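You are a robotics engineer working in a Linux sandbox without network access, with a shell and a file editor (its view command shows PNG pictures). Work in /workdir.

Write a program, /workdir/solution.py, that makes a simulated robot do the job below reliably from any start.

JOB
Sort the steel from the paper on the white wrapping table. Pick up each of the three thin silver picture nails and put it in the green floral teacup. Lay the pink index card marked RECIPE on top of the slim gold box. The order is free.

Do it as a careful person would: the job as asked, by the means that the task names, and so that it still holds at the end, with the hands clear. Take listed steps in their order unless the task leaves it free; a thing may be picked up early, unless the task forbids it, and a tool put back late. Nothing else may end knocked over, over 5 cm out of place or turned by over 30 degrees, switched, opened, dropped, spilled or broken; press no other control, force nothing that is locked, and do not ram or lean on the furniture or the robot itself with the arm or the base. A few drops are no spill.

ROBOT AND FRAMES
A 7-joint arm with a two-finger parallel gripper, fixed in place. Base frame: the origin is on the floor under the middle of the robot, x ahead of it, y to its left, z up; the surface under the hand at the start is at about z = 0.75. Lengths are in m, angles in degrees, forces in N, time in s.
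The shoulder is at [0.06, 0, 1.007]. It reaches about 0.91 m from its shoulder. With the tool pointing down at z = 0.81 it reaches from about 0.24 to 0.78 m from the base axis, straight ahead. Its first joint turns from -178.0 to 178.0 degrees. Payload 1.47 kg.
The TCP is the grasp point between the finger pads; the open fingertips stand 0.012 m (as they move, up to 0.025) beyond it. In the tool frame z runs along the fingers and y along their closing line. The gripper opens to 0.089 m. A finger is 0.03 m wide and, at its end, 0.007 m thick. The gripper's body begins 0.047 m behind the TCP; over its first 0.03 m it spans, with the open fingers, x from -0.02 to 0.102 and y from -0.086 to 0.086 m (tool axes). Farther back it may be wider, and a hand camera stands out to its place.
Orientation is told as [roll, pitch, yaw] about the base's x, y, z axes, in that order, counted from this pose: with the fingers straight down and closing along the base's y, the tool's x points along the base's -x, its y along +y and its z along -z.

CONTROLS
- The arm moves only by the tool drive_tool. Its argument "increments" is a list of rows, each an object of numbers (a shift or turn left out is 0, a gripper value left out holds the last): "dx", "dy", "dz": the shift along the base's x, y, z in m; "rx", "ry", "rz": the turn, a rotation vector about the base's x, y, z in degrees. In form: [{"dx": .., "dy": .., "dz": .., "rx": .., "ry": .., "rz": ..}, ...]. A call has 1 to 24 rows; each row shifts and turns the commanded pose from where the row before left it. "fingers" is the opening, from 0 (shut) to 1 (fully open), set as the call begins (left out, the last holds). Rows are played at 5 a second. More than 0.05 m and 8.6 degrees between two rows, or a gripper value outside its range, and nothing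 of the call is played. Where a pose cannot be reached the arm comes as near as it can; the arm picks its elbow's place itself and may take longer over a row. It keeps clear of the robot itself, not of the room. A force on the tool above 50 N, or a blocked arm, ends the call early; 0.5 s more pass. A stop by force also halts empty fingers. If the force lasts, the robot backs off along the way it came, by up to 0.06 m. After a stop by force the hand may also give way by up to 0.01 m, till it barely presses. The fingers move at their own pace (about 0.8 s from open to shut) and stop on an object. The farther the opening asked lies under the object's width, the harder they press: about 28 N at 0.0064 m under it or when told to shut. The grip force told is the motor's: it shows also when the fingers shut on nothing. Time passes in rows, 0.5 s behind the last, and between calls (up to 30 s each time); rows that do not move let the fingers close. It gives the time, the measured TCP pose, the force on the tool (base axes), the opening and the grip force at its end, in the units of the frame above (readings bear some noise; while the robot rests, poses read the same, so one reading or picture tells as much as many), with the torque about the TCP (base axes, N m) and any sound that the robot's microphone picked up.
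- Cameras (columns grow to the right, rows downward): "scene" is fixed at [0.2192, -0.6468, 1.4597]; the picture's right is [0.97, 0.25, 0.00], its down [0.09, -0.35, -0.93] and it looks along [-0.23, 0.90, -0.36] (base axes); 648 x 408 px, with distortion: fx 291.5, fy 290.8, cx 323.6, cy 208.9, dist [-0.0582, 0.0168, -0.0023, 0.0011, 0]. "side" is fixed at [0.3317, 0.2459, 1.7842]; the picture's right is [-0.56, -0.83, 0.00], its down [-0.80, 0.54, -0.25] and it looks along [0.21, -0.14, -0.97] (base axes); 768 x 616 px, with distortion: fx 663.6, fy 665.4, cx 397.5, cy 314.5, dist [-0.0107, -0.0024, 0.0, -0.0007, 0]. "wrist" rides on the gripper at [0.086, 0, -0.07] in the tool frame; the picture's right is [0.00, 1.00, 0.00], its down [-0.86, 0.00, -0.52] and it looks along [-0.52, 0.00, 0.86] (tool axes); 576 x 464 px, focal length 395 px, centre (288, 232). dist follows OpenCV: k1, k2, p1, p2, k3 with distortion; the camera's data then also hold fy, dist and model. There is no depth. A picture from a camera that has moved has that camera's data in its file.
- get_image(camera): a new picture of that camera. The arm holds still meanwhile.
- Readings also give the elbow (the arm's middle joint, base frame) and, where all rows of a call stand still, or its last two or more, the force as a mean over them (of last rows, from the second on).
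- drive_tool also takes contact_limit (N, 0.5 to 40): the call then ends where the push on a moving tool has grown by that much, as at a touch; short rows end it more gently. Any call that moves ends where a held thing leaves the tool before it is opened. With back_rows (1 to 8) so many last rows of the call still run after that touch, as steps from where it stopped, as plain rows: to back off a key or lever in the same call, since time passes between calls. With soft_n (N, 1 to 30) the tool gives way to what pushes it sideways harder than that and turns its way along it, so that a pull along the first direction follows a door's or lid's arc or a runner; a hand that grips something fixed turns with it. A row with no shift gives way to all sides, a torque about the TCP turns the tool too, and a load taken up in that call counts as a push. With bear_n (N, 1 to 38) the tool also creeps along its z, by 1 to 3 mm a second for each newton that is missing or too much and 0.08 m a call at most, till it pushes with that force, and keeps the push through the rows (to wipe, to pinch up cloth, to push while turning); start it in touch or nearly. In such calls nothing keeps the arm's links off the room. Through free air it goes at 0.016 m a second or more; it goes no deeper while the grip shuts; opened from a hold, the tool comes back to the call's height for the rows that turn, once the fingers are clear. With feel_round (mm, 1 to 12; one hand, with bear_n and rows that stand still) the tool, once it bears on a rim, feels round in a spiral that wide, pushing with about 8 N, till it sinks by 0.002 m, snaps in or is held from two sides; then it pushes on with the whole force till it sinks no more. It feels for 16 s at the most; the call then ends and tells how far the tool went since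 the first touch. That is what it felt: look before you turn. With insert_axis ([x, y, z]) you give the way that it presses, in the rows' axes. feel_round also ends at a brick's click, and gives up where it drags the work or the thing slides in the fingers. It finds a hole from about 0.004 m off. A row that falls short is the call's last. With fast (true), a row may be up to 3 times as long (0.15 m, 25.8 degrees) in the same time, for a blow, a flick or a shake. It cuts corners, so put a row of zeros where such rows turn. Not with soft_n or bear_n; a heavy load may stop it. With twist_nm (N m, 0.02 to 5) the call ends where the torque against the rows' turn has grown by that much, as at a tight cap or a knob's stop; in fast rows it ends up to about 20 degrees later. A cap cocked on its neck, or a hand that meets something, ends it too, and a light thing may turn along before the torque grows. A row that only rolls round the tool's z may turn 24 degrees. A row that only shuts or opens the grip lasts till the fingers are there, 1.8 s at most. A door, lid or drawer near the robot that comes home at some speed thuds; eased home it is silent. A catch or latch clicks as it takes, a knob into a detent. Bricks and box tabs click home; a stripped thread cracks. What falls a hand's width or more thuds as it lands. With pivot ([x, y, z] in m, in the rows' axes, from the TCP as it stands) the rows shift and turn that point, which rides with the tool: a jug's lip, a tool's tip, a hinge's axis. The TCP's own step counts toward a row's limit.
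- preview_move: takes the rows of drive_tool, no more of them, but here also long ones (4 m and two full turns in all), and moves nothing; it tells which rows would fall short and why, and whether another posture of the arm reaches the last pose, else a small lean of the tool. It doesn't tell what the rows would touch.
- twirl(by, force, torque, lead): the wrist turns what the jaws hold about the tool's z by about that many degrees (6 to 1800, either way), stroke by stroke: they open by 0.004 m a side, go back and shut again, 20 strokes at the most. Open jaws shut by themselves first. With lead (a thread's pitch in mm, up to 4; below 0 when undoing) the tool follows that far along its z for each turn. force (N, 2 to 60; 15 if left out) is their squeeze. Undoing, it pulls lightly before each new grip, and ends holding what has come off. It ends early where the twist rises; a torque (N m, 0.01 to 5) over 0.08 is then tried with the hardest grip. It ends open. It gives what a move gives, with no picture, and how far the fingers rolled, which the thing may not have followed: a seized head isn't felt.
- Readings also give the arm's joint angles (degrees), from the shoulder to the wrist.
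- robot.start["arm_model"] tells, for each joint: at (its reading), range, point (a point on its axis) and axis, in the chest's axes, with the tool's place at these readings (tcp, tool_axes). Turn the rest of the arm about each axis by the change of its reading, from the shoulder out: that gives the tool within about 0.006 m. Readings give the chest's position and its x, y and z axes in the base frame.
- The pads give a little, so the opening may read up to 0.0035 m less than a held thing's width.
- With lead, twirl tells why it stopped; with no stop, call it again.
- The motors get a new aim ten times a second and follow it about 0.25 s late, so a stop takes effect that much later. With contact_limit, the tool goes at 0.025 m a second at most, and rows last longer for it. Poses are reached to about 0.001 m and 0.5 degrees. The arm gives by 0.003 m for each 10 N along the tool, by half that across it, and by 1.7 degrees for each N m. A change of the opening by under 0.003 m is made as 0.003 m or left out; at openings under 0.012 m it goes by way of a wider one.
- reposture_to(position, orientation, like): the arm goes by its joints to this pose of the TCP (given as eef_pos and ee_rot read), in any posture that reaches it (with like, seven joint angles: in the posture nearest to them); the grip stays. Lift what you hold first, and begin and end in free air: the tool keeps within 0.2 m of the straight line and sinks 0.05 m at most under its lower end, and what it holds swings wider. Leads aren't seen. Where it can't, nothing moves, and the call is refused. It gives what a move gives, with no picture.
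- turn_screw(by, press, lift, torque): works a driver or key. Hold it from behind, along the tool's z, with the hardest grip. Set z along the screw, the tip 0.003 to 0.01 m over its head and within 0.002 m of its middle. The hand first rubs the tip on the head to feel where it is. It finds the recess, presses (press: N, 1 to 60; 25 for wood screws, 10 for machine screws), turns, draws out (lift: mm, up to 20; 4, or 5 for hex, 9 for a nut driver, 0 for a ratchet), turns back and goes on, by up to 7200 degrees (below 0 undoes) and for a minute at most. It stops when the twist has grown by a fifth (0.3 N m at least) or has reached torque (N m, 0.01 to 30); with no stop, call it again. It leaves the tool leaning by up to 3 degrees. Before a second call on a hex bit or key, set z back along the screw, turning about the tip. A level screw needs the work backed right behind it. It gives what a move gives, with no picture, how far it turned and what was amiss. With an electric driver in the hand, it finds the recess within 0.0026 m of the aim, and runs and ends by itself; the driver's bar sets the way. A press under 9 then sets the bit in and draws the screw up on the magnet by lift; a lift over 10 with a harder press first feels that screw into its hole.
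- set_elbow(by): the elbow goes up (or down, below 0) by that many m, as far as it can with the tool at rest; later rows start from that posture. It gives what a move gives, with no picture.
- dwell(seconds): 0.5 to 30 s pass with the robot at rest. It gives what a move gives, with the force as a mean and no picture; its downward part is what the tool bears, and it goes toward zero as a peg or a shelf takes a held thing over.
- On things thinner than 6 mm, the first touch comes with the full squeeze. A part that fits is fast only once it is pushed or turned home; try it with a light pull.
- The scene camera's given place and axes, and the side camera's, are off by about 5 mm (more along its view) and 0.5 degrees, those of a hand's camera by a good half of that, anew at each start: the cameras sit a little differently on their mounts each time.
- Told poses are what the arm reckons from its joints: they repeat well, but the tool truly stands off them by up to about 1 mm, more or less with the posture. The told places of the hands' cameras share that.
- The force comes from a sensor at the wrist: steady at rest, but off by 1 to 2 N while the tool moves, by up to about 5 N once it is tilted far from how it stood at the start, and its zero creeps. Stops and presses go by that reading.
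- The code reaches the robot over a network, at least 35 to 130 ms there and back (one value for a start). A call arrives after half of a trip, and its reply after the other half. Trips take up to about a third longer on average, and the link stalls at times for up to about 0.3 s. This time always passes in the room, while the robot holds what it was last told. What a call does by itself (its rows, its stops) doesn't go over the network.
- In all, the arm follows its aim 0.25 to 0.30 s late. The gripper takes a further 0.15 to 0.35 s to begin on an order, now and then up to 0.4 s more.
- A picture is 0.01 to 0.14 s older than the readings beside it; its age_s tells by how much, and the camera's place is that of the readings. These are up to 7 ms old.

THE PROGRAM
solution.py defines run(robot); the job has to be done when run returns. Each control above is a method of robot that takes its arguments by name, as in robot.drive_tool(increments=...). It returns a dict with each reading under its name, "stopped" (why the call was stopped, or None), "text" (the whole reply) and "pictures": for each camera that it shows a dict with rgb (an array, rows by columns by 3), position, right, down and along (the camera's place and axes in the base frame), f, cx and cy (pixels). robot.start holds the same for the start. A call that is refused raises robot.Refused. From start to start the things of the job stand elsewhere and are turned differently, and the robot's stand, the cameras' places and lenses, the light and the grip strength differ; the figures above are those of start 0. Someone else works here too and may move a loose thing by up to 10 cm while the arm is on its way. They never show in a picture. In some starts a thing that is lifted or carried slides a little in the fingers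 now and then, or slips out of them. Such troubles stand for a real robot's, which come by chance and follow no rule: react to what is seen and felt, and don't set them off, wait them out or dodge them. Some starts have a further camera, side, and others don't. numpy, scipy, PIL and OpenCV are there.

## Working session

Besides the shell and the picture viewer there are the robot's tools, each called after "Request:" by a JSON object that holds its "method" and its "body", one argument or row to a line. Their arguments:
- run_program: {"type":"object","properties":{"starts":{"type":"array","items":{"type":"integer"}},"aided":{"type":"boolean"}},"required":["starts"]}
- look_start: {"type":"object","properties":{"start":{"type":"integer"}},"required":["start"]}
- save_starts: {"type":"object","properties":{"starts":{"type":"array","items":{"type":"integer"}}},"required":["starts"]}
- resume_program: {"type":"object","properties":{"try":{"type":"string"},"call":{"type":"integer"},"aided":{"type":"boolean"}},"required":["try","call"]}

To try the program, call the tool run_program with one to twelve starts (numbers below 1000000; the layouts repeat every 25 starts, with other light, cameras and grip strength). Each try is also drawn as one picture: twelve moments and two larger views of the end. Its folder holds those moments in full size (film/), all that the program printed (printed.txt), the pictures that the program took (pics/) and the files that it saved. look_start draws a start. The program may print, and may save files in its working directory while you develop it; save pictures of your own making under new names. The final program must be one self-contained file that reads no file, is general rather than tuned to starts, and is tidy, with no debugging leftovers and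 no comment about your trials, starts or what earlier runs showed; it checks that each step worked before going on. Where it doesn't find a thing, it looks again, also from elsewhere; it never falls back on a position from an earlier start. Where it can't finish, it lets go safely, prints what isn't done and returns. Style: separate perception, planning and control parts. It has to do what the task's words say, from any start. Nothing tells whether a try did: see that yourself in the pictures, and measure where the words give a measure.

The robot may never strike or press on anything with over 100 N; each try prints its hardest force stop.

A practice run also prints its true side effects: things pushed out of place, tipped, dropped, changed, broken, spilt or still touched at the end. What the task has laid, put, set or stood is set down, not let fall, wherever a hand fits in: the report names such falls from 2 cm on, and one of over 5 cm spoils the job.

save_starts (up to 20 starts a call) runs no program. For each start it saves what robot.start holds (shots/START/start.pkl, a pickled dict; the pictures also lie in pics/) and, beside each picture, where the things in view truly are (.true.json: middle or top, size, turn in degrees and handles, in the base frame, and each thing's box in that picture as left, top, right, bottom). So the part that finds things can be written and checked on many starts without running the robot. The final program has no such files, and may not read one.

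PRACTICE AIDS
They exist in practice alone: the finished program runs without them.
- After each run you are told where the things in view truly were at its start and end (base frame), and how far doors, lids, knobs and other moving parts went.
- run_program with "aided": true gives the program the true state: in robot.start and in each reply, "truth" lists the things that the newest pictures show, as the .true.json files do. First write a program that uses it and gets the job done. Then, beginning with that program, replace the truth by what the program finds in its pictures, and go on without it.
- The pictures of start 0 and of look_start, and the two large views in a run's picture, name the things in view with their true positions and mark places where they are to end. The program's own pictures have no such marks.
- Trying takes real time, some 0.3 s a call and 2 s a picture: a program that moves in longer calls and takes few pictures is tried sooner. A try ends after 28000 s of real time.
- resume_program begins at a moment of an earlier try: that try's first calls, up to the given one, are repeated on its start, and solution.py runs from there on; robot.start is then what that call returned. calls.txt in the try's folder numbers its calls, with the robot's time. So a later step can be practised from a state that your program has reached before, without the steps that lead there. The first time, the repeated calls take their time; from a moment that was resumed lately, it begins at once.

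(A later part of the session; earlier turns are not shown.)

Request:
{"method": "run_program", "body": {
  "starts": [204,205,207,208,220,223],
  "aided": true
}}

```text
start 204: the program crashed; ended at 184 s after 117 calls; force stops 0; side effects: none; picture: runs/023_start204/film.png
truly, at the start (base frame, m): picture nail middle [0.479, 0.102, 0.752], turned 112.0 degrees; floral teacup middle [0.411, -0.032, 0.778], turned -152.0 degrees; picture nail middle [0.443, 0.362, 0.752], turned 132.0 degrees; picture nail middle [0.568, 0.116, 0.752], turned 123.0 degrees; index card middle [0.298, 0.261, 0.751], turned -175.0 degrees; slim gold box middle [0.795, -0.007, 0.758], turned -54.0 degrees; wooden gift tag middle [0.6, 0.3, 0.752], turned -90.0 degrees; wooden gift tag middle [0.6, 0.36, 0.752], turned -84.0 degrees; leather key fob middle [0.59, 0.43, 0.752], turned -95.0 degrees; badge blank middle [0.55, 0.52, 0.753], turned 180.0 degrees
truly, at the end (base frame, m): picture nail middle [0.422, -0.026, 0.765], turned 169.0 degrees; floral teacup middle [0.411, -0.032, 0.778], turned -152.0 degrees; picture nail middle [0.422, -0.027, 0.759], turned -11.0 degrees; picture nail middle [0.423, -0.035, 0.781], turned 95.0 degrees; index card middle [0.469, 0.412, 0.751], turned 163.0 degrees; slim gold box middle [0.795, -0.007, 0.758], turned -54.0 degrees; leather key fob middle [0.59, 0.43, 0.752], turned -95.0 degrees; badge blank middle [0.55, 0.52, 0.753], turned 180.0 degrees; wooden gift tag middle [0.6, 0.36, 0.752], turned -84.0 degrees; wooden gift tag middle [0.6, 0.3, 0.752], turned -90.0 degrees; badge blank middle [0.625, 0.51, 0.753], turned -150.0 degrees; leather key fob middle [0.7, 0.43, 0.752], turned -95.0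 degrees; wooden gift tag middle [0.71, 0.33, 0.752], turned -78.0 degrees; badge blank middle [0.7, 0.5, 0.753], turned -120.0 degrees; correspondence card middle [0.57, 0.66, 0.75], its own corners [[0.531, 0.708, 0.75], [0.535, 0.609, 0.75], [0.609, 0.611, 0.75], [0.606, 0.711, 0.75]], 100% lying open; sleeve of brass eyelets middle [0.79, 0.275, 0.756], turned 180.0 degrees
truly, parts that move: eyelet press ram slides from 0 (shut) to 42 (open) mm: -0 at the start, -0 to -0 on the way, -0 at the end; eyelet press lever turns from 0 (shut) to 62 (open) degrees: -0 at the start, -0 to -0 on the way, -0 at the end
Traceback (most recent call last):
  File "solution.py", line 1646, in run
    job.arm.travel(level_pose(grasp.middle, [*spot, TABLE_Z + 0.075], bearing, 15), job.table)
    ~~~~~~~~~~~~~~^^^^^^^^^^^^^^^^^^^^^^^^^^^^^^^^^^^^^^^^^^^^^^^^^^^^^^^^^^^^^^^^^^^^^^^^^^^^
  File "solution.py", line 1161, in travel
    if path and self.follow(path, **options):
                ~~~~~~~~~~~^^^^^^^^^^^^^^^^^
  File "solution.py", line 1138, in follow
    self.check_load()
    ~~~~~~~~~~~~~~~^^
  File "solution.py", line 1209, in check_load
    raise Setback("it slipped out of the fingers")
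<run_path>.Setback: it slipped out of the fingers

start 205: the program crashed; ended at 166 s after 111 calls; force stops 0; side effects: none; picture: runs/023_start205/film.png
truly, at the start (base frame, m): picture nail middle [0.757, 0.147, 0.752], turned 162.0 degrees; floral teacup middle [0.405, 0.195, 0.778], turned -153.0 degrees; picture nail middle [0.3, 0.199, 0.752], turned 38.0 degrees; picture nail middle [0.582, 0.085, 0.752], turned -80.0 degrees; index card middle [0.282, 0.424, 0.751], turned -163.0 degrees; slim gold box middle [0.745, 0.043, 0.758], turned -54.0 degrees; wooden gift tag middle [0.55, 0.35, 0.752], turned -90.0 degrees; wooden gift tag middle [0.55, 0.41, 0.752], turned -84.0 degrees
truly, at the end (base frame, m): picture nail middle [0.413, 0.202, 0.764], turned 171.0 degrees; floral teacup middle [0.405, 0.195, 0.778], turned -153.0 degrees; picture nail middle [0.416, 0.202, 0.759], turned 29.0 degrees; picture nail middle [0.425, 0.194, 0.782], turned 118.0 degrees; index card middle [0.405, 0.426, 0.751], turned 167.0 degrees; slim gold box middle [0.745, 0.043, 0.758], turned -54.0 degrees; badge blank middle [0.5, 0.57, 0.753], turned 180.0 degrees; leather key fob middle [0.54, 0.48, 0.752], turned -95.0 degrees; wooden gift tag middle [0.55, 0.41, 0.752], turned -84.0 degrees; wooden gift tag middle [0.55, 0.35, 0.752], turned -90.0 degrees; badge blank middle [0.575, 0.56, 0.753], turned -150.0 degrees; leather key fob middle [0.65, 0.48, 0.752], turned -95.0 degrees; correspondence card middle [0.52, 0.71, 0.75], its own corners [[0.481, 0.758, 0.75], [0.485, 0.659, 0.75], [0.559, 0.661, 0.75], [0.556, 0.761, 0.75]], 100% lying open; badge blank middle [0.65, 0.55, 0.753], turned -120.0 degrees; wooden gift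 tag middle [0.66, 0.38, 0.752], turned -78.0 degrees; sleeve of brass eyelets middle [0.74, 0.325, 0.756], turned 180.0 degrees
truly, parts that move: eyelet press ram slides from 0 (shut) to 42 (open) mm: -0 at the start, -0 to -0 on the way, -0 at the end; eyelet press lever turns from 0 (shut) to 62 (open) degrees: -0 at the start, -0 to -0 on the way, -0 at the end
Traceback (most recent call last):
  File "solution.py", line 1646, in run
    job.arm.travel(level_pose(grasp.middle, [*spot, TABLE_Z + 0.075], bearing, 15), job.table)
    ~~~~~~~~~~~~~~^^^^^^^^^^^^^^^^^^^^^^^^^^^^^^^^^^^^^^^^^^^^^^^^^^^^^^^^^^^^^^^^^^^^^^^^^^^^
  File "solution.py", line 1161, in travel
    if path and self.follow(path, **options):
                ~~~~~~~~~~~^^^^^^^^^^^^^^^^^
  File "solution.py", line 1138, in follow
    self.check_load()
    ~~~~~~~~~~~~~~~^^
  File "solution.py", line 1209, in check_load
    raise Setback("it slipped out of the fingers")
<run_path>.Setback: it slipped out of the fingers

start 207: the program ran to its end; ended at 528 s after 325 calls; force stops 0; side effects: none; picture: runs/023_start207/film.png
truly, at the start (base frame, m): picture nail middle [0.514, 0.322, 0.752], turned -107.0 degrees; floral teacup middle [0.601, 0.099, 0.778], turned -157.0 degrees; picture nail middle [0.583, 0.01, 0.752], turned -49.0 degrees; picture nail middle [0.44, 0.107, 0.752], turned 141.0 degrees; index card middle [0.572, 0.217, 0.751], turned -4.0 degrees; slim gold box middle [0.795, -0.007, 0.758], turned -54.0 degrees; ballpoint pen middle [0.75, -0.135, 0.833], turned -52.0 degrees; pack of paper napkins middle [0.762, -0.301, 0.889], turned -115.0 degrees
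truly, at the end (base frame, m): picture nail middle [0.61, 0.11, 0.765], turned -176.0 degrees; floral teacup middle [0.601, 0.099, 0.778], turned -157.0 degrees; picture nail middle [0.611, 0.103, 0.759], turned 22.0 degrees; picture nail middle [0.62, 0.106, 0.782], turned -173.0 degrees; index card middle [0.795, 0.006, 0.767], turned 126.0 degrees; slim gold box middle [0.795, -0.007, 0.758], turned -54.0 degrees; ballpoint pen middle [0.75, -0.135, 0.833], turned -52.0 degrees; invoice middle [0.76, -0.175, 0.75], its own corners [[0.815, -0.067, 0.75], [0.677, -0.086, 0.75], [0.705, -0.284, 0.75], [0.843, -0.265, 0.75]], 100% lying open; pack of paper napkins middle [0.762, -0.301, 0.889], turned -115.0 degrees; sleeve of brass eyelets middle [0.79, 0.245, 0.756], turned 180.0 degrees; ballpoint pen middle [1.01, -0.07, 0.756], turned -20.0 degrees; sleeve of brass eyelets middle [0.79, 0.275, 0.756], turned 180.0 degrees; large gift box lid middle [0.795, -0.365, 0.812], turned -126.0 degrees; small gift box lid middle [0.77, -0.388, 0.872], turned -112.0 degrees; medium gift box lid middle [0.762, -0.385, 0.849], turned -114.0 degrees; small gift box middle [0.77, -0.388, 0.866], turned -112.0 degrees
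truly, parts that move: eyelet press ram slides from 0 (shut) to 42 (open) mm: -0 at the start, -0 to -0 on the way, -0 at the end; eyelet press lever turns from 0 (shut) to 62 (open) degrees: -0 at the start, -0 to -0 on the way, -0 at the end
Done: the nails are in the cup and the card lies on the gold box.

start 208: the program ran to its end; ended at 347 s after 222 calls; force stops 0; side effects: none; picture: runs/023_start208/film.png
truly, at the start (base frame, m): picture nail middle [0.417, 0.272, 0.752], turned 63.0 degrees; floral teacup middle [0.449, 0.023, 0.778], turned -84.0 degrees; picture nail middle [0.372, 0.109, 0.752], turned -55.0 degrees; picture nail middle [0.354, -0.016, 0.752], turned 158.0 degrees; index card middle [0.265, 0.313, 0.751], turned -146.0 degrees; slim gold box middle [0.745, -0.007, 0.758], turned -54.0 degrees; pack of paper napkins middle [0.712, -0.301, 0.889], turned -115.0 degrees; ballpoint pen middle [0.701, -0.134, 0.833], turned -52.0 degrees; glue blister card middle [0.645, -0.452, 0.886], turned -116.0 degrees
truly, at the end (base frame, m): picture nail middle [0.448, 0.035, 0.766], turned 6.0 degrees; floral teacup middle [0.449, 0.023, 0.778], turned -84.0 degrees; picture nail middle [0.447, 0.026, 0.782], turned 93.0 degrees; index card middle [0.744, 0.007, 0.767], turned 126.0 degrees; slim gold box middle [0.745, -0.007, 0.758], turned -54.0 degrees; ballpoint pen middle [0.701, -0.134, 0.833], turned -52.0 degrees; invoice middle [0.71, -0.175, 0.75], its own corners [[0.765, -0.066, 0.75], [0.627, -0.086, 0.75], [0.655, -0.284, 0.75], [0.793, -0.264, 0.75]], 100% lying open; pack of paper napkins middle [0.712, -0.301, 0.889], turned -115.0 degrees; sleeve of brass eyelets middle [0.74, 0.245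, 0.756], turned 180.0 degrees; ballpoint pen middle [0.96, -0.07, 0.756], turned -20.0 degrees; sleeve of brass eyelets middle [0.74, 0.275, 0.756], turned 180.0 degrees; large gift box lid middle [0.745, -0.365, 0.812], turned -126.0 degrees; small gift box lid middle [0.72, -0.388, 0.872], turned -112.0 degrees; medium gift box lid middle [0.712, -0.385, 0.849], turned -114.0 degrees; small gift box middle [0.72, -0.388, 0.866], turned -112.0 degrees; wooden gift tag middle [0.55, 0.3, 0.752], turned -90.0 degrees
truly, parts that move: eyelet press ram slides from 0 (shut) to 42 (open) mm: -0 at the start, -0 to -0 on the way, -0 at the end; eyelet press lever turns from 0 (shut) to 62 (open) degrees: -0 at the start, -0 to -0 on the way, -0 at the end
Done: the nails are in the cup and the card lies on the gold box.

start 220: the program crashed; ended at 196 s after 128 calls; force stops 0; side effects: gift card blank is still touched; picture: runs/023_start220/film.png
truly, at the start (base frame, m): picture nail middle [0.465, 0.454, 0.752], turned -157.0 degrees; floral teacup middle [0.489, 0.357, 0.778], turned -162.0 degrees; picture nail middle [0.382, 0.566, 0.752], turned 78.0 degrees; picture nail middle [0.377, 0.294, 0.752], turned -161.0 degrees; index card middle [0.24, 0.452, 0.751], turned 117.0 degrees; slim gold box middle [0.745, 0.193, 0.758], turned -54.0 degrees; ballpoint pen middle [0.701, 0.066, 0.833], turned -52.0 degrees; pack of paper napkins middle [0.712, -0.101, 0.889], turned -115.0 degrees
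truly, at the end (base frame, m): picture nail middle [0.503, 0.362, 0.765], turned -144.0 degrees; floral teacup middle [0.489, 0.357, 0.778], turned -162.0 degrees; picture nail middle [0.503, 0.36, 0.76], turned 43.0 degrees; picture nail middle [0.504, 0.364, 0.786], turned -139.0 degrees; index card middle [0.575, 0.476, 0.844], turned 142.0 degrees; slim gold box middle [0.745, 0.193, 0.758], turned -54.0 degrees; wooden gift tag middle [0.55, 0.5, 0.752], turned -90.0 degrees; wooden gift tag middle [0.55, 0.56, 0.752], turned -84.0 degrees; leather key fob middle [0.54, 0.63, 0.752], turned -95.0 degrees; wooden gift tag middle [0.66, 0.53, 0.752], turned -78.0 degrees; leather key fob middle [0.65, 0.63, 0.752], turned -95.0 degrees; badge blank middle [0.575, 0.71, 0.753], turned -150.0 degrees; badge blank middle [0.5, 0.72, 0.753], turned 180.0 degrees; sleeve of brass eyelets middle [0.74, 0.475, 0.756], turned 180.0 degrees; sleeve of brass eyelets middle [0.74, 0.445, 0.756], turned 180.0 degrees; badge blank middle [0.65, 0.7, 0.753], turned -120.0 degrees
truly, parts that move: eyelet press ram slides from 0 (shut) to 42 (open) mm: -0 at the start, -0 to -0 on the way, -0 at the end; eyelet press lever turns from 0 (shut) to 62 (open) degrees: -0 at the start, -0 to -0 on the way, -0 at the end
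Traceback (most recent call last):
  File "solution.py", line 1646, in run
    job.arm.travel(level_pose(grasp.middle, [*spot, TABLE_Z + 0.075], bearing, 15), job.table)
    ~~~~~~~~~~~~~~^^^^^^^^^^^^^^^^^^^^^^^^^^^^^^^^^^^^^^^^^^^^^^^^^^^^^^^^^^^^^^^^^^^^^^^^^^^^
  File "solution.py", line 1165, in travel
    raise Setback("a pose is out of reach")
<run_path>.Setback: a pose is out of reach

start 223: the program ran to its end; ended at 280 s after 190 calls; force stops 0; side effects: none; picture: runs/023_start223/film.png
truly, at the start (base frame, m): picture nail middle [0.606, 0.096, 0.752], turned -35.0 degrees; floral teacup middle [0.46, 0.201, 0.778], turned -105.0 degrees; picture nail middle [0.523, 0.3, 0.752], turned -108.0 degrees; picture nail middle [0.578, 0.185, 0.752], turned -65.0 degrees; index card middle [0.391, 0.428, 0.751], turned 11.0 degrees; slim gold box middle [0.745, 0.043, 0.758], turned -54.0 degrees
truly, at the end (base frame, m): picture nail middle [0.466, 0.212, 0.765], turned 33.0 degrees; floral teacup middle [0.46, 0.201, 0.778], turned -105.0 degrees; picture nail middle [0.464, 0.213, 0.759], turned -149.0 degrees; picture nail middle [0.473, 0.207, 0.782], turned -33.0 degrees; index card middle [0.743, 0.06, 0.767], turned -53.0 degrees; slim gold box middle [0.745, 0.043, 0.758], turned -54.0 degrees; ballpoint pen middle [0.7, -0.084, 0.833], turned -52.0 degrees; invoice middle [0.71, -0.125, 0.75], its own corners [[0.765, -0.017, 0.75], [0.627, -0.036, 0.75], [0.655, -0.234, 0.75], [0.793, -0.215, 0.75]], 100% lying open; pack of paper napkins middle [0.712, -0.251, 0.889], turned -115.0 degrees; sleeve of brass eyelets middle [0.74, 0.295, 0.756], turned 180.0 degrees; ballpoint pen middle [0.96, -0.02,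 0.756], turned -20.0 degrees; sleeve of brass eyelets middle [0.74, 0.325, 0.756], turned 180.0 degrees; large gift box lid middle [0.745, -0.315, 0.812], turned -126.0 degrees; small gift box lid middle [0.72, -0.338, 0.872], turned -112.0 degrees; medium gift box lid middle [0.712, -0.335, 0.849], turned -114.0 degrees; small gift box middle [0.72, -0.338, 0.866], turned -112.0 degrees
truly, parts that move: eyelet press ram slides from 0 (shut) to 42 (open) mm: -0 at the start, -0 to -0 on the way, -0 at the end
Setback: something lies behind the card
Done: the nails are in the cup and the card lies on the gold box.
```

```bash
cd /workdir && for s in 204 205 220; do echo == $s; tail -9 runs/023_start$s/log.txt | grep -v "  T \[" | cut -c1-230; done; for s in 207 208 223; do echo == $s; sed -n '/FLAT before/,$p' runs/023_start$s/log.txt | grep -E "^(FLAT|DROP|>|<)" | grep -v -E "look_for|survey" | cut -c1-520; done; grep -E "pick_nail|nails" runs/023_start208/log.txt | cut -c1-400; grep "  T \[" runs/023_start208/log.txt | grep -o "('nail', [^)]*)" | sort | uniq -c
```

```text
== 204
111    pic
112    t174 5  [0.1502, 0.4106, 0.8207] [90.0, 0.0, -90.0] F [1.5, -2.0, -1.2] w 0.0312 q [85, 47, 30, 118, -81, 115, 76]  
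113    t175 4  [0.1503, 0.4093, 0.7506] [90.0, 0.0, -90.0] F [1.2, -2.1, -0.8] w 0.0312 q [87, 58, 26, 112, -83, 114, 81]  
114    t178 10 {'contact_limit': 3.0} [0.2, 0.4088, 0.7516] [90.0, -0.0, -90.0] F [1.6, -2.4, -1.1] w 0.0312 q [83, 56, 23, 116, -87, 110, 81]  
115    t179 1 {'fingers': 0.0} [0.2, 0.4089, 0.7516] [90.0, -0.0, -90.0] F [1.6, -2.3, -1.0] w 0.0023 q [83, 56, 23, 116, -87, 110, 81]  
116    t181 5  [0.2004, 0.4086, 0.7917] [90.0, -0.0, -90.0] F [1.8, -2.4, -1.2] w 0.0023 q [82, 49, 25, 120, -86, 110, 78]  
< take_card ([0.2, 0.41, 0.751, 89.991, 0.0, -90.0], [0.0, 0.0, 0.064])
117    t184 15  [0.4309, 0.3978, 0.8673] [77.0, 0.0, -106.0] F [1.2, -2.1, 0.3] w 0.0 q [55, 32, 18, 116, -91, 86, 57] stopped in row 13: the held thing left the tool; the commanded pose is now the measured one 
== 205
105    pic
106    t155 5  [0.0994, 0.4216, 0.8219] [90.0, 0.0, -91.0] F [0.2, 0.2, 0.7] w 0.0312 q [88, 52, 33, 110, -78, 121, 76]  
107    t156 4  [0.1008, 0.4217, 0.7502] [90.0, -0.0, -91.0] F [0.0, 0.0, 0.9] w 0.0312 q [91, 63, 29, 104, -80, 119, 79]  
108    t159 10 {'contact_limit': 3.0} [0.1501, 0.4202, 0.7523] [90.0, -0.0, -91.0] F [0.1, 0.1, 0.8] w 0.0312 q [86, 59, 27, 109, -83, 115, 79]  
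109    t160 1 {'fingers': 0.0} [0.1501, 0.4201, 0.7523] [90.0, -0.0, -90.0] F [0.1, 0.2, 0.8] w 0.0024 q [86, 59, 27, 110, -84, 114, 80]  
110    t162 5  [0.1505, 0.4205, 0.7922] [90.0, -0.0, -90.0] F [0.3, 0.2, 0.6] w 0.0024 q [84, 53, 30, 114, -83, 116, 77]  
< take_card ([0.15, 0.421, 0.751, 89.07, 0.0, -90.0], [0.0, 0.0, 0.07])
111    t166 19  [0.3829, 0.4703, 0.8702] [80.0, 0.0, -117.0] F [-0.2, -0.1, 0.6] w 0.0 q [64, 50, 23, 90, -83, 105, 52] stopped in row 13: the held thing left the tool; the commanded pose is now the measured one 
== 220
121    t180 5  [0.0879, 0.4301, 0.8215] [90.0, 0.0, -97.0] F [0.2, 0.6, 1.2] w 0.0313 q [94, 54, 28, 101, -72, 122, 73]  
122    t182 4  [0.088, 0.4298, 0.7502] [90.0, 0.0, -97.0] F [-0.1, 0.7, 1.1] w 0.0313 q [96, 65, 25, 95, -74, 119, 77]  
123    t184 10 {'contact_limit': 3.0} [0.1372, 0.4232, 0.7522] [90.0, 0.0, -97.0] F [0.2, 0.9, 1.0] w 0.031 q [90, 62, 24, 102, -77, 116, 78]  
124    t185 1 {'fingers': 0.0} [0.1372, 0.4232, 0.7522] [90.0, 0.0, -98.0] F [0.3, 0.9, 1.0] w 0.0025 q [90, 62, 24, 101, -77, 116, 78]  
125    t187 5  [0.1368, 0.4229, 0.7917] [90.0, 0.0, -98.0] F [0.3, 0.8, 1.3] w 0.0025 q [89, 55, 26, 106, -75, 116, 76]  
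< take_card ([0.137, 0.423, 0.751, 82.859, 0.0, -90.0], [0.0, 0.0, 0.062])
126    t192 24  [0.5294, 0.5113, 0.8601] [75.0, -0.0, -128.0] F [0.4, 0.7, 1.4] w 0.0025 q [66, 84, 10, 24, -80, 102, 22]  
127    t194 6  [0.5281, 0.5119, 0.8623] [75.0, 0.0, -128.0] F [0.5, 0.8, 0.8] w 0.0025 q [66, 85, 10, 23, -80, 102, 22]  
128    t196 7  [0.5285, 0.5115, 0.86] [75.0, -0.0, -128.0] F [0.2, 0.7, 1.4] w 0.0025 q [66, 86, 11, 22, -81, 103, 21]  
== 207
FLAT before [(' card', [0.627, 0.314, 0.824], -14.0, 15), ('blank', [0.7, 0.5, 0.753], -120.0, 0), ('elets', [0.79, 0.245, 0.756], 180.0, 0), ('elets', [0.79, 0.275, 0.756], 180.0, 0), ('t tag', [0.6, 0.3, 0.752], -90.0, 0), ('t tag', [0.6, 0.36, 0.752], -84.0, 0), ('t tag', [0.71, 0.33, 0.752], -78.0, 0), ('y fob', [0.59, 0.43, 0.752], -95.0, 0), ('y fob', [0.7, 0.43, 0.752], -95.0, 0)]
FLAT dropped [(' card', [0.603, 0.317, 0.755], -13.0, 0), ('blank', [0.55, 0.52, 0.753], 180.0, 0), ('blank', [0.625, 0.51, 0.753], -150.0, 0), ('blank', [0.7, 0.5, 0.753], -120.0, 0), ('elets', [0.79, 0.245, 0.756], 180.0, 0), ('elets', [0.79, 0.275, 0.756], 180.0, 0), ('t tag', [0.6, 0.3, 0.752], -90.0, 0), ('t tag', [0.6, 0.36, 0.752], -84.0, 0), ('t tag', [0.71, 0.33, 0.752], -78.0, 0), ('y fob', [0.59, 0.43, 0.752], -95.0, 0), ('y fob', [0.7, 0.43, 0.752], -95.0, 0)]
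DROP [0.628, 0.313] -14.376470329673147
> check_card []
> dock_card []
> free_card []
> push_off []
> push_off []
> push_off []
FLAT freed [(' card', [0.478, 0.345, 0.754], -11.0, 3), ('blank', [0.55, 0.52, 0.753], 180.0, 0), ('blank', [0.625, 0.51, 0.753], -150.0, 0), ('blank', [0.7, 0.5, 0.753], -120.0, 0), ('elets', [0.79, 0.245, 0.756], 180.0, 0), ('elets', [0.79, 0.275, 0.756], 180.0, 0), ('t tag', [0.543, 0.313, 0.752], -91.0, 0), ('t tag', [0.586, 0.363, 0.752], -87.0, 0), ('t tag', [0.71, 0.33, 0.752], -78.0, 0), ('y fob', [0.59, 0.43, 0.752], -95.0, 0), ('y fob', [0.7, 0.43, 0.752], -95.0, 0)]
> push [[78.933, 0.038, 7.0, 0.204]]
> push [[70.641, 0.064, 2.0, 0.018]]
> push [[252.63, 0.064, -7.0, 0.168]]
> push [[285.779, 0.038, 7.0, 0.186]]
> push [[90.708, 0.064, 7.0, 0.228]]
> push [[71.323, 0.038, 7.0, 0.042]]
> push [[178.205, 0.064, 2.0, 0.018]]
> take_card []
< take_card ([0.198, 0.507, 0.751, 89.82, 0.0, -90.0], [0.0, 0.0, 0.068])
> lower_onto_box []
> box_in_place []
< box_in_place (True, ([0.796, -0.008], -54.1, 0.125, 0.829))
< lower_onto_box ([0.796, -0.008], -54.1, 0.125, 0.829)
> check_card []
> recover []
FLAT end [(' card', [0.795, 0.006, 0.767], 126.0, 0), ('elets', [0.79, 0.245, 0.756], 180.0, 0), ('elets', [0.79, 0.275, 0.756], 180.0, 0)]
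== 208
FLAT before [(' card', [0.551, 0.264, 0.825], 170.0, 15), ('blank', [0.5, 0.52, 0.753], -180.0, 0), ('blank', [0.575, 0.51, 0.753], -150.0, 0), ('blank', [0.65, 0.5, 0.753], -120.0, 0), ('elets', [0.74, 0.245, 0.756], 180.0, 0), ('elets', [0.74, 0.275, 0.756], 180.0, 0), ('t tag', [0.55, 0.3, 0.752], -90.0, 0), ('t tag', [0.55, 0.36, 0.752], -84.0, 0), ('t tag', [0.66, 0.33, 0.752], -78.0, 0), ('y fob', [0.54, 0.43, 0.752], -95.0, 0), ('y fob', [0.65, 0.43, 0.752], -95.0, 0)]
FLAT dropped [(' card', [0.533, 0.267, 0.754], 164.0, 4), ('blank', [0.5, 0.52, 0.753], -180.0, 0), ('blank', [0.575, 0.51, 0.753], -150.0, 0), ('blank', [0.65, 0.5, 0.753], -120.0, 0), ('elets', [0.74, 0.245, 0.756], 180.0, 0), ('elets', [0.74, 0.275, 0.756], 180.0, 0), ('t tag', [0.55, 0.3, 0.752], -90.0, 0), ('t tag', [0.55, 0.36, 0.752], -84.0, 0), ('t tag', [0.66, 0.33, 0.752], -78.0, 0), ('y fob', [0.54, 0.43, 0.752], -95.0, 0), ('y fob', [0.65, 0.43, 0.752], -95.0, 0)]
DROP [0.552, 0.261] -10.329822816402427
> check_card []
> dock_card []
> free_card []
> push_off []
FLAT freed [(' card', [0.522, 0.233, 0.751], 164.0, 0), ('blank', [0.5, 0.52, 0.753], -180.0, 0), ('blank', [0.575, 0.51, 0.753], -150.0, 0), ('blank', [0.65, 0.5, 0.753], -120.0, 0), ('elets', [0.74, 0.245, 0.756], 180.0, 0), ('elets', [0.74, 0.275, 0.756], 180.0, 0), ('t tag', [0.55, 0.3, 0.752], -90.0, 0), ('t tag', [0.55, 0.36, 0.752], -84.0, 0), ('t tag', [0.66, 0.33, 0.752], -78.0, 0), ('y fob', [0.54, 0.43, 0.752], -95.0, 0), ('y fob', [0.65, 0.43, 0.752], -95.0, 0)]
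> push [[163.456, 0.064, 7.0, 0.018]]
> push [[170.54, 0.064, -7.0, 0.126]]
> push [[120.444, 0.064, 4.5, 0.24]]
> take_card []
< take_card ([0.148, 0.416, 0.751, 83.588, 0.0, -90.0], [0.0, 0.0, 0.07])
> lower_onto_box []
> box_in_place []
< box_in_place (True, ([0.745, -0.01], -53.8, 0.125, 0.88))
< lower_onto_box ([0.745, -0.01], -53.8, 0.125, 0.88)
> check_card []
> recover []
FLAT end [(' card', [0.744, 0.007, 0.767], 126.0, 0), ('elets', [0.74, 0.245, 0.756], 180.0, 0), ('elets', [0.74, 0.275, 0.756], 180.0, 0), ('t tag', [0.55, 0.3, 0.752], -90.0, 0)]
== 223
FLAT before [(' card', [0.501, 0.362, 0.824], -15.0, 15), (' card', [0.501, 0.362, 0.825], -15.0, 15), ('blank', [0.5, 0.57, 0.753], 180.0, 0), ('elets', [0.74, 0.295, 0.756], 180.0, 0), ('elets', [0.74, 0.325, 0.756], 180.0, 0), ('t tag', [0.55, 0.35, 0.752], -90.0, 0), ('t tag', [0.55, 0.41, 0.752], -84.0, 0), ('t tag', [0.66, 0.38, 0.752], -78.0, 0), ('y fob', [0.54, 0.48, 0.752], -95.0, 0), ('y fob', [0.65, 0.48, 0.752], -95.0, 0)]
FLAT dropped [(' card', [0.479, 0.369, 0.754], -16.0, 3), ('blank', [0.5, 0.57, 0.753], 180.0, 0), ('elets', [0.74, 0.295, 0.756], 180.0, 0), ('elets', [0.74, 0.325, 0.756], 180.0, 0), ('t tag', [0.55, 0.35, 0.752], -90.0, 0), ('t tag', [0.55, 0.41, 0.752], -84.0, 0), ('t tag', [0.66, 0.38, 0.752], -78.0, 0), ('y fob', [0.54, 0.48, 0.752], -95.0, 0), ('y fob', [0.65, 0.48, 0.752], -95.0, 0)]
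DROP [0.502, 0.36] -14.944218350973244
> check_card []
> dock_card []
> free_card []
> push_off []
< push_off RAISED Setback('something lies behind the card')
> recover []
FLAT freed [(' card', [0.397, 0.403, 0.751], -17.0, 0), ('blank', [0.5, 0.57, 0.753], 180.0, 0), ('elets', [0.74, 0.295, 0.756], 180.0, 0), ('elets', [0.74, 0.325, 0.756], 180.0, 0), ('t tag', [0.55, 0.35, 0.752], -90.0, 0), ('t tag', [0.55, 0.41, 0.752], -84.0, 0), ('t tag', [0.66, 0.38, 0.752], -78.0, 0), ('y fob', [0.54, 0.48, 0.752], -95.0, 0), ('y fob', [0.65, 0.48, 0.752], -95.0, 0)]
> push [[162.37, 0.064, 2.0, 0.186]]
> take_card []
< take_card ([0.149, 0.413, 0.751, 93.377, 0.0, -90.0], [0.0, 0.0, 0.067])
> lower_onto_box []
> box_in_place []
< box_in_place (True, ([0.746, 0.043], -53.2, 0.125, 0.716))
< lower_onto_box ([0.746, 0.043], -53.2, 0.125, 0.716)
> check_card []
> recover []
FLAT end [(' card', [0.743, 0.06, 0.767], -53.0, 0), ('elets', [0.74, 0.295, 0.756], 180.0, 0), ('elets', [0.74, 0.325, 0.756], 180.0, 0)]
< survey {'cup': ([0.448, 0.034], 275.0, 0.078, 0.053), 'box': ([0.746, -0.01], -54.0, 0.125, 0.889), 'card': ([0.265, 0.312], 33.7, 0.127, 0.967), 'edge': ([0.181, 0.446], -0.0, 0.312, 188.0), 'nails': [([0.416, 0.271], 62.1, 0.05, 0.087), ([0.354, -0.017], -22.0, 0.077, 0.071), ([0.37, 0.107], -54.3, 0.043, 0.057)], 'cal': [0.0014, -0.0023, -0.0038]}
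> pick_nail [([0.37, 0.108], -55.1, 0.043, 0.072)]
< pick_nail ([0.37, 0.108, 0.775, -55.104, 0.0, 0.0], 0.28, [0.0, 0.0, 0.023])
> pick_nail [([0.416, 0.27], 62.5, 0.051, 0.072)]
< pick_nail ([0.416, 0.27, 0.775, 62.469, 0.0, 0.0], 0.28, [0.0, 0.0, 0.023])
> pick_nail [([0.353, -0.017], -22.0, 0.077, 0.069)]
< pick_nail ([0.371, -0.024, 0.775, -21.953, 0.0, 0.0], 0.28, [-0.019, 0.0, 0.023])
< survey {'cup': ([0.447, 0.035], 275.0, 0.078, 0.056), 'box': ([0.744, -0.009], -54.4, 0.125, 0.883), 'card': ([0.264, 0.312], 33.8, 0.127, 0.965), 'edge': ([0.183, 0.444], -0.0, 0.288, 145.0), 'nails': [], 'cal': [0.0014, -0.0023, -0.0038]}
< survey {'cup': ([0.448, 0.034], 275.0, 0.078, 0.054), 'box': ([0.744, -0.008], -54.2, 0.125, 0.832), 'card': ([0.534, 0.266], -16.2, 0.127, 0.935), 'edge': ([0.183, 0.449], -0.0, 0.36, 242.0), 'nails': [], 'cal': [0.0014, -0.0023, -0.0038]}
< survey {'cup': ([0.448, 0.035], 275.0, 0.078, 0.054), 'box': ([0.745, -0.01], -53.8, 0.125, 0.88), 'card': ([0.522, 0.232], -16.6, 0.127, 0.954), 'edge': ([0.183, 0.447], -0.0, 0.318, 191.0), 'nails': [], 'cal': [0.0014, -0.0023, -0.0038]}
     11 ('nail', [0.354, -0.016, 0.752], 158.0, 0)
      1 ('nail', [0.372, 0.109, 0.752], -55.0, 0)
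      1 ('nail', [0.381, 0.028, 0.888], -175.0, 30)
      1 ('nail', [0.398, 0.03, 0.896], 5.0, 29)
      1 ('nail', [0.4, 0.03, 0.898], 5.0, 29)
      6 ('nail', [0.417, 0.272, 0.752], 63.0, 0)
     15 ('nail', [0.447, 0.026, 0.782], 93.0, 44)
      1 ('nail', [0.447, 0.033, 0.772], 5.0, 1)
      5 ('nail', [0.448, 0.034, 0.76], 5.0, 0)
     10 ('nail', [0.448, 0.034, 0.76], 6.0, 0)
      1 ('nail', [0.448, 0.034, 0.832], 5.0, 1)
     20 ('nail', [0.448, 0.035, 0.766], 6.0, 37)
      1 ('nail', [0.449, 0.028, 0.85], 95.0, 46)
      1 ('nail', [0.449, 0.029, 0.791], 95.0, 45)
      1 ('nail', [0.451, 0.034, 0.771], 5.0, 1)
      1 ('nail', [0.451, 0.035, 0.832], 5.0, 1)
```

```bash
cd /workdir && ls && cat build.sh && wc -l src/* sol.py final_v2.py && cat devdrop.py
```

```text
build.sh
cands.pkl
dev.sh
devdrop.py
devlib.py
devtail.py
ed.py
exp_1.py
exp_2.py
exp_3.py
exp_4.py
exp_5.py
exp_6.py
exp_7.py
exp_8.py
exp_head.py
final_v1.py
final_v2.py
k_all.py
kin.py
lg.sh
lint.py
maps.pkl
pics
rl.py
runs
shots
show_truth.py
sol.py
sol_before_tidy.py
solution.py
src
start0
t_2024.py
t_2024b.py
t_2024c.py
t_3011.py
t_4004.py
t_all.py
t_bare.py
t_cands.py
t_carry.py
t_cupmove.py
t_end.py
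t_false.py
t_final.py
t_fing.py
t_hull.py
t_hull2.py
t_hull3.py
t_map.py
t_map2.py
t_map3.py
t_maps.py
t_nail.py
t_nail2.py
t_plan.py
t_rep.py
t_routes.py
t_same.py
t_slab.py
t_spots.py
t_tune.py
t_tune2.py
t_var.py
ul.py
v1.py
v2.py
v3.py
v4.py
v5.py
v6.py
view
#!/bin/bash
cd /workdir; python3 - <<'P'
import glob
open('sol.py','w').write("\n\n\n".join(open(f).read().strip("\n") for f in sorted(glob.glob('src/[a-z]_*.py')))+"\n")
P
   118 src/a_common.py
   151 src/b_photo.py
   120 src/c_nails.py
   122 src/d_things.py
   137 src/e_table.py
   425 src/f_plan.py
   136 src/g_control.py
   368 src/h_job.py
  1577 sol.py
  1500 final_v2.py
  4654 total

# ---- dev harness: put the card on the tags once, then recover as usual ----
_wrap(Job, "push_off"); _wrap(Job, "free_card")
def _flat_truth(job, tag):
    r = job.arm.robot.r
    seen = {}
    for cam in ("scene", "side"):
        try: T = r.get_image(camera=cam).get("truth") or []
        except r.Refused: continue
        for t in T:
            if "centre" in t and any(w in t["name"] for w in ("tag", "fob", "badge", "sleeve", "index")):
                seen[(t["name"], tuple(t["centre"]))] = (t["name"][-5:], t["centre"], t.get("yaw"), t.get("tilt"))
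    _log("FLAT", tag, sorted(seen.values()))
def run(robot):
    job = Job(_Spy(robot)); job.attempt(job.arm.face_outward); job.attempt(job.survey)
    job.sort_nails()
    rng = np.random.default_rng(int(abs(job.card.xy[0]) * 1e6) % 100000)
    job.look_for_card(); job.dock_card(); grasp = job.take_card()
    corner = job.box.xy + [-0.195, 0.307]
    while True:
        spot = corner + rng.uniform([-0.08, -0.06], [0.07, 0.09]); bearing = rng.uniform(-50, -10)
        if room_for_card(spot, bearing, job.table) < 0 and ROOM.read(job.table.to_cup, spot) > 0.11: break
    job.arm.travel(level_pose(grasp.middle, [*spot, TABLE_Z + 0.075], bearing, 15), job.table)
    _flat_truth(job, "before")
    job.arm.release(1.0); job.arm.move(shifted(raised(job.arm.pose, 0.0), -0.07 * unit(bearing)), 0.01); job.arm.rise()
    _flat_truth(job, "dropped"); _log("DROP", _r(spot), bearing)
    free = Job.free_card
    def logged(self):
        free(self); _flat_truth(job, "freed")
    Job.free_card = logged
    job.lay_card(); job.recover(); job.report(); _flat_truth(job, "end"); _pk.dump(tuple(job.calibration), open("cal.pkl", "wb"))
```

```bash
cd /workdir && ls runs | tail -12 && ls runs/023_start207 && cat runs/023_start207/printed.txt | head -80
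```

```text
022_start4012
022_start4013
022_start4014
022_start4017
022_start4019
022_start4021
023_start204
023_start205
023_start207
023_start208
023_start220
023_start223
cal.pkl
calls.txt
film
film.png
log.txt
pics
printed.txt
shots.pkl
solution.py
Done: the nails are in the cup and the card lies on the gold box.
```

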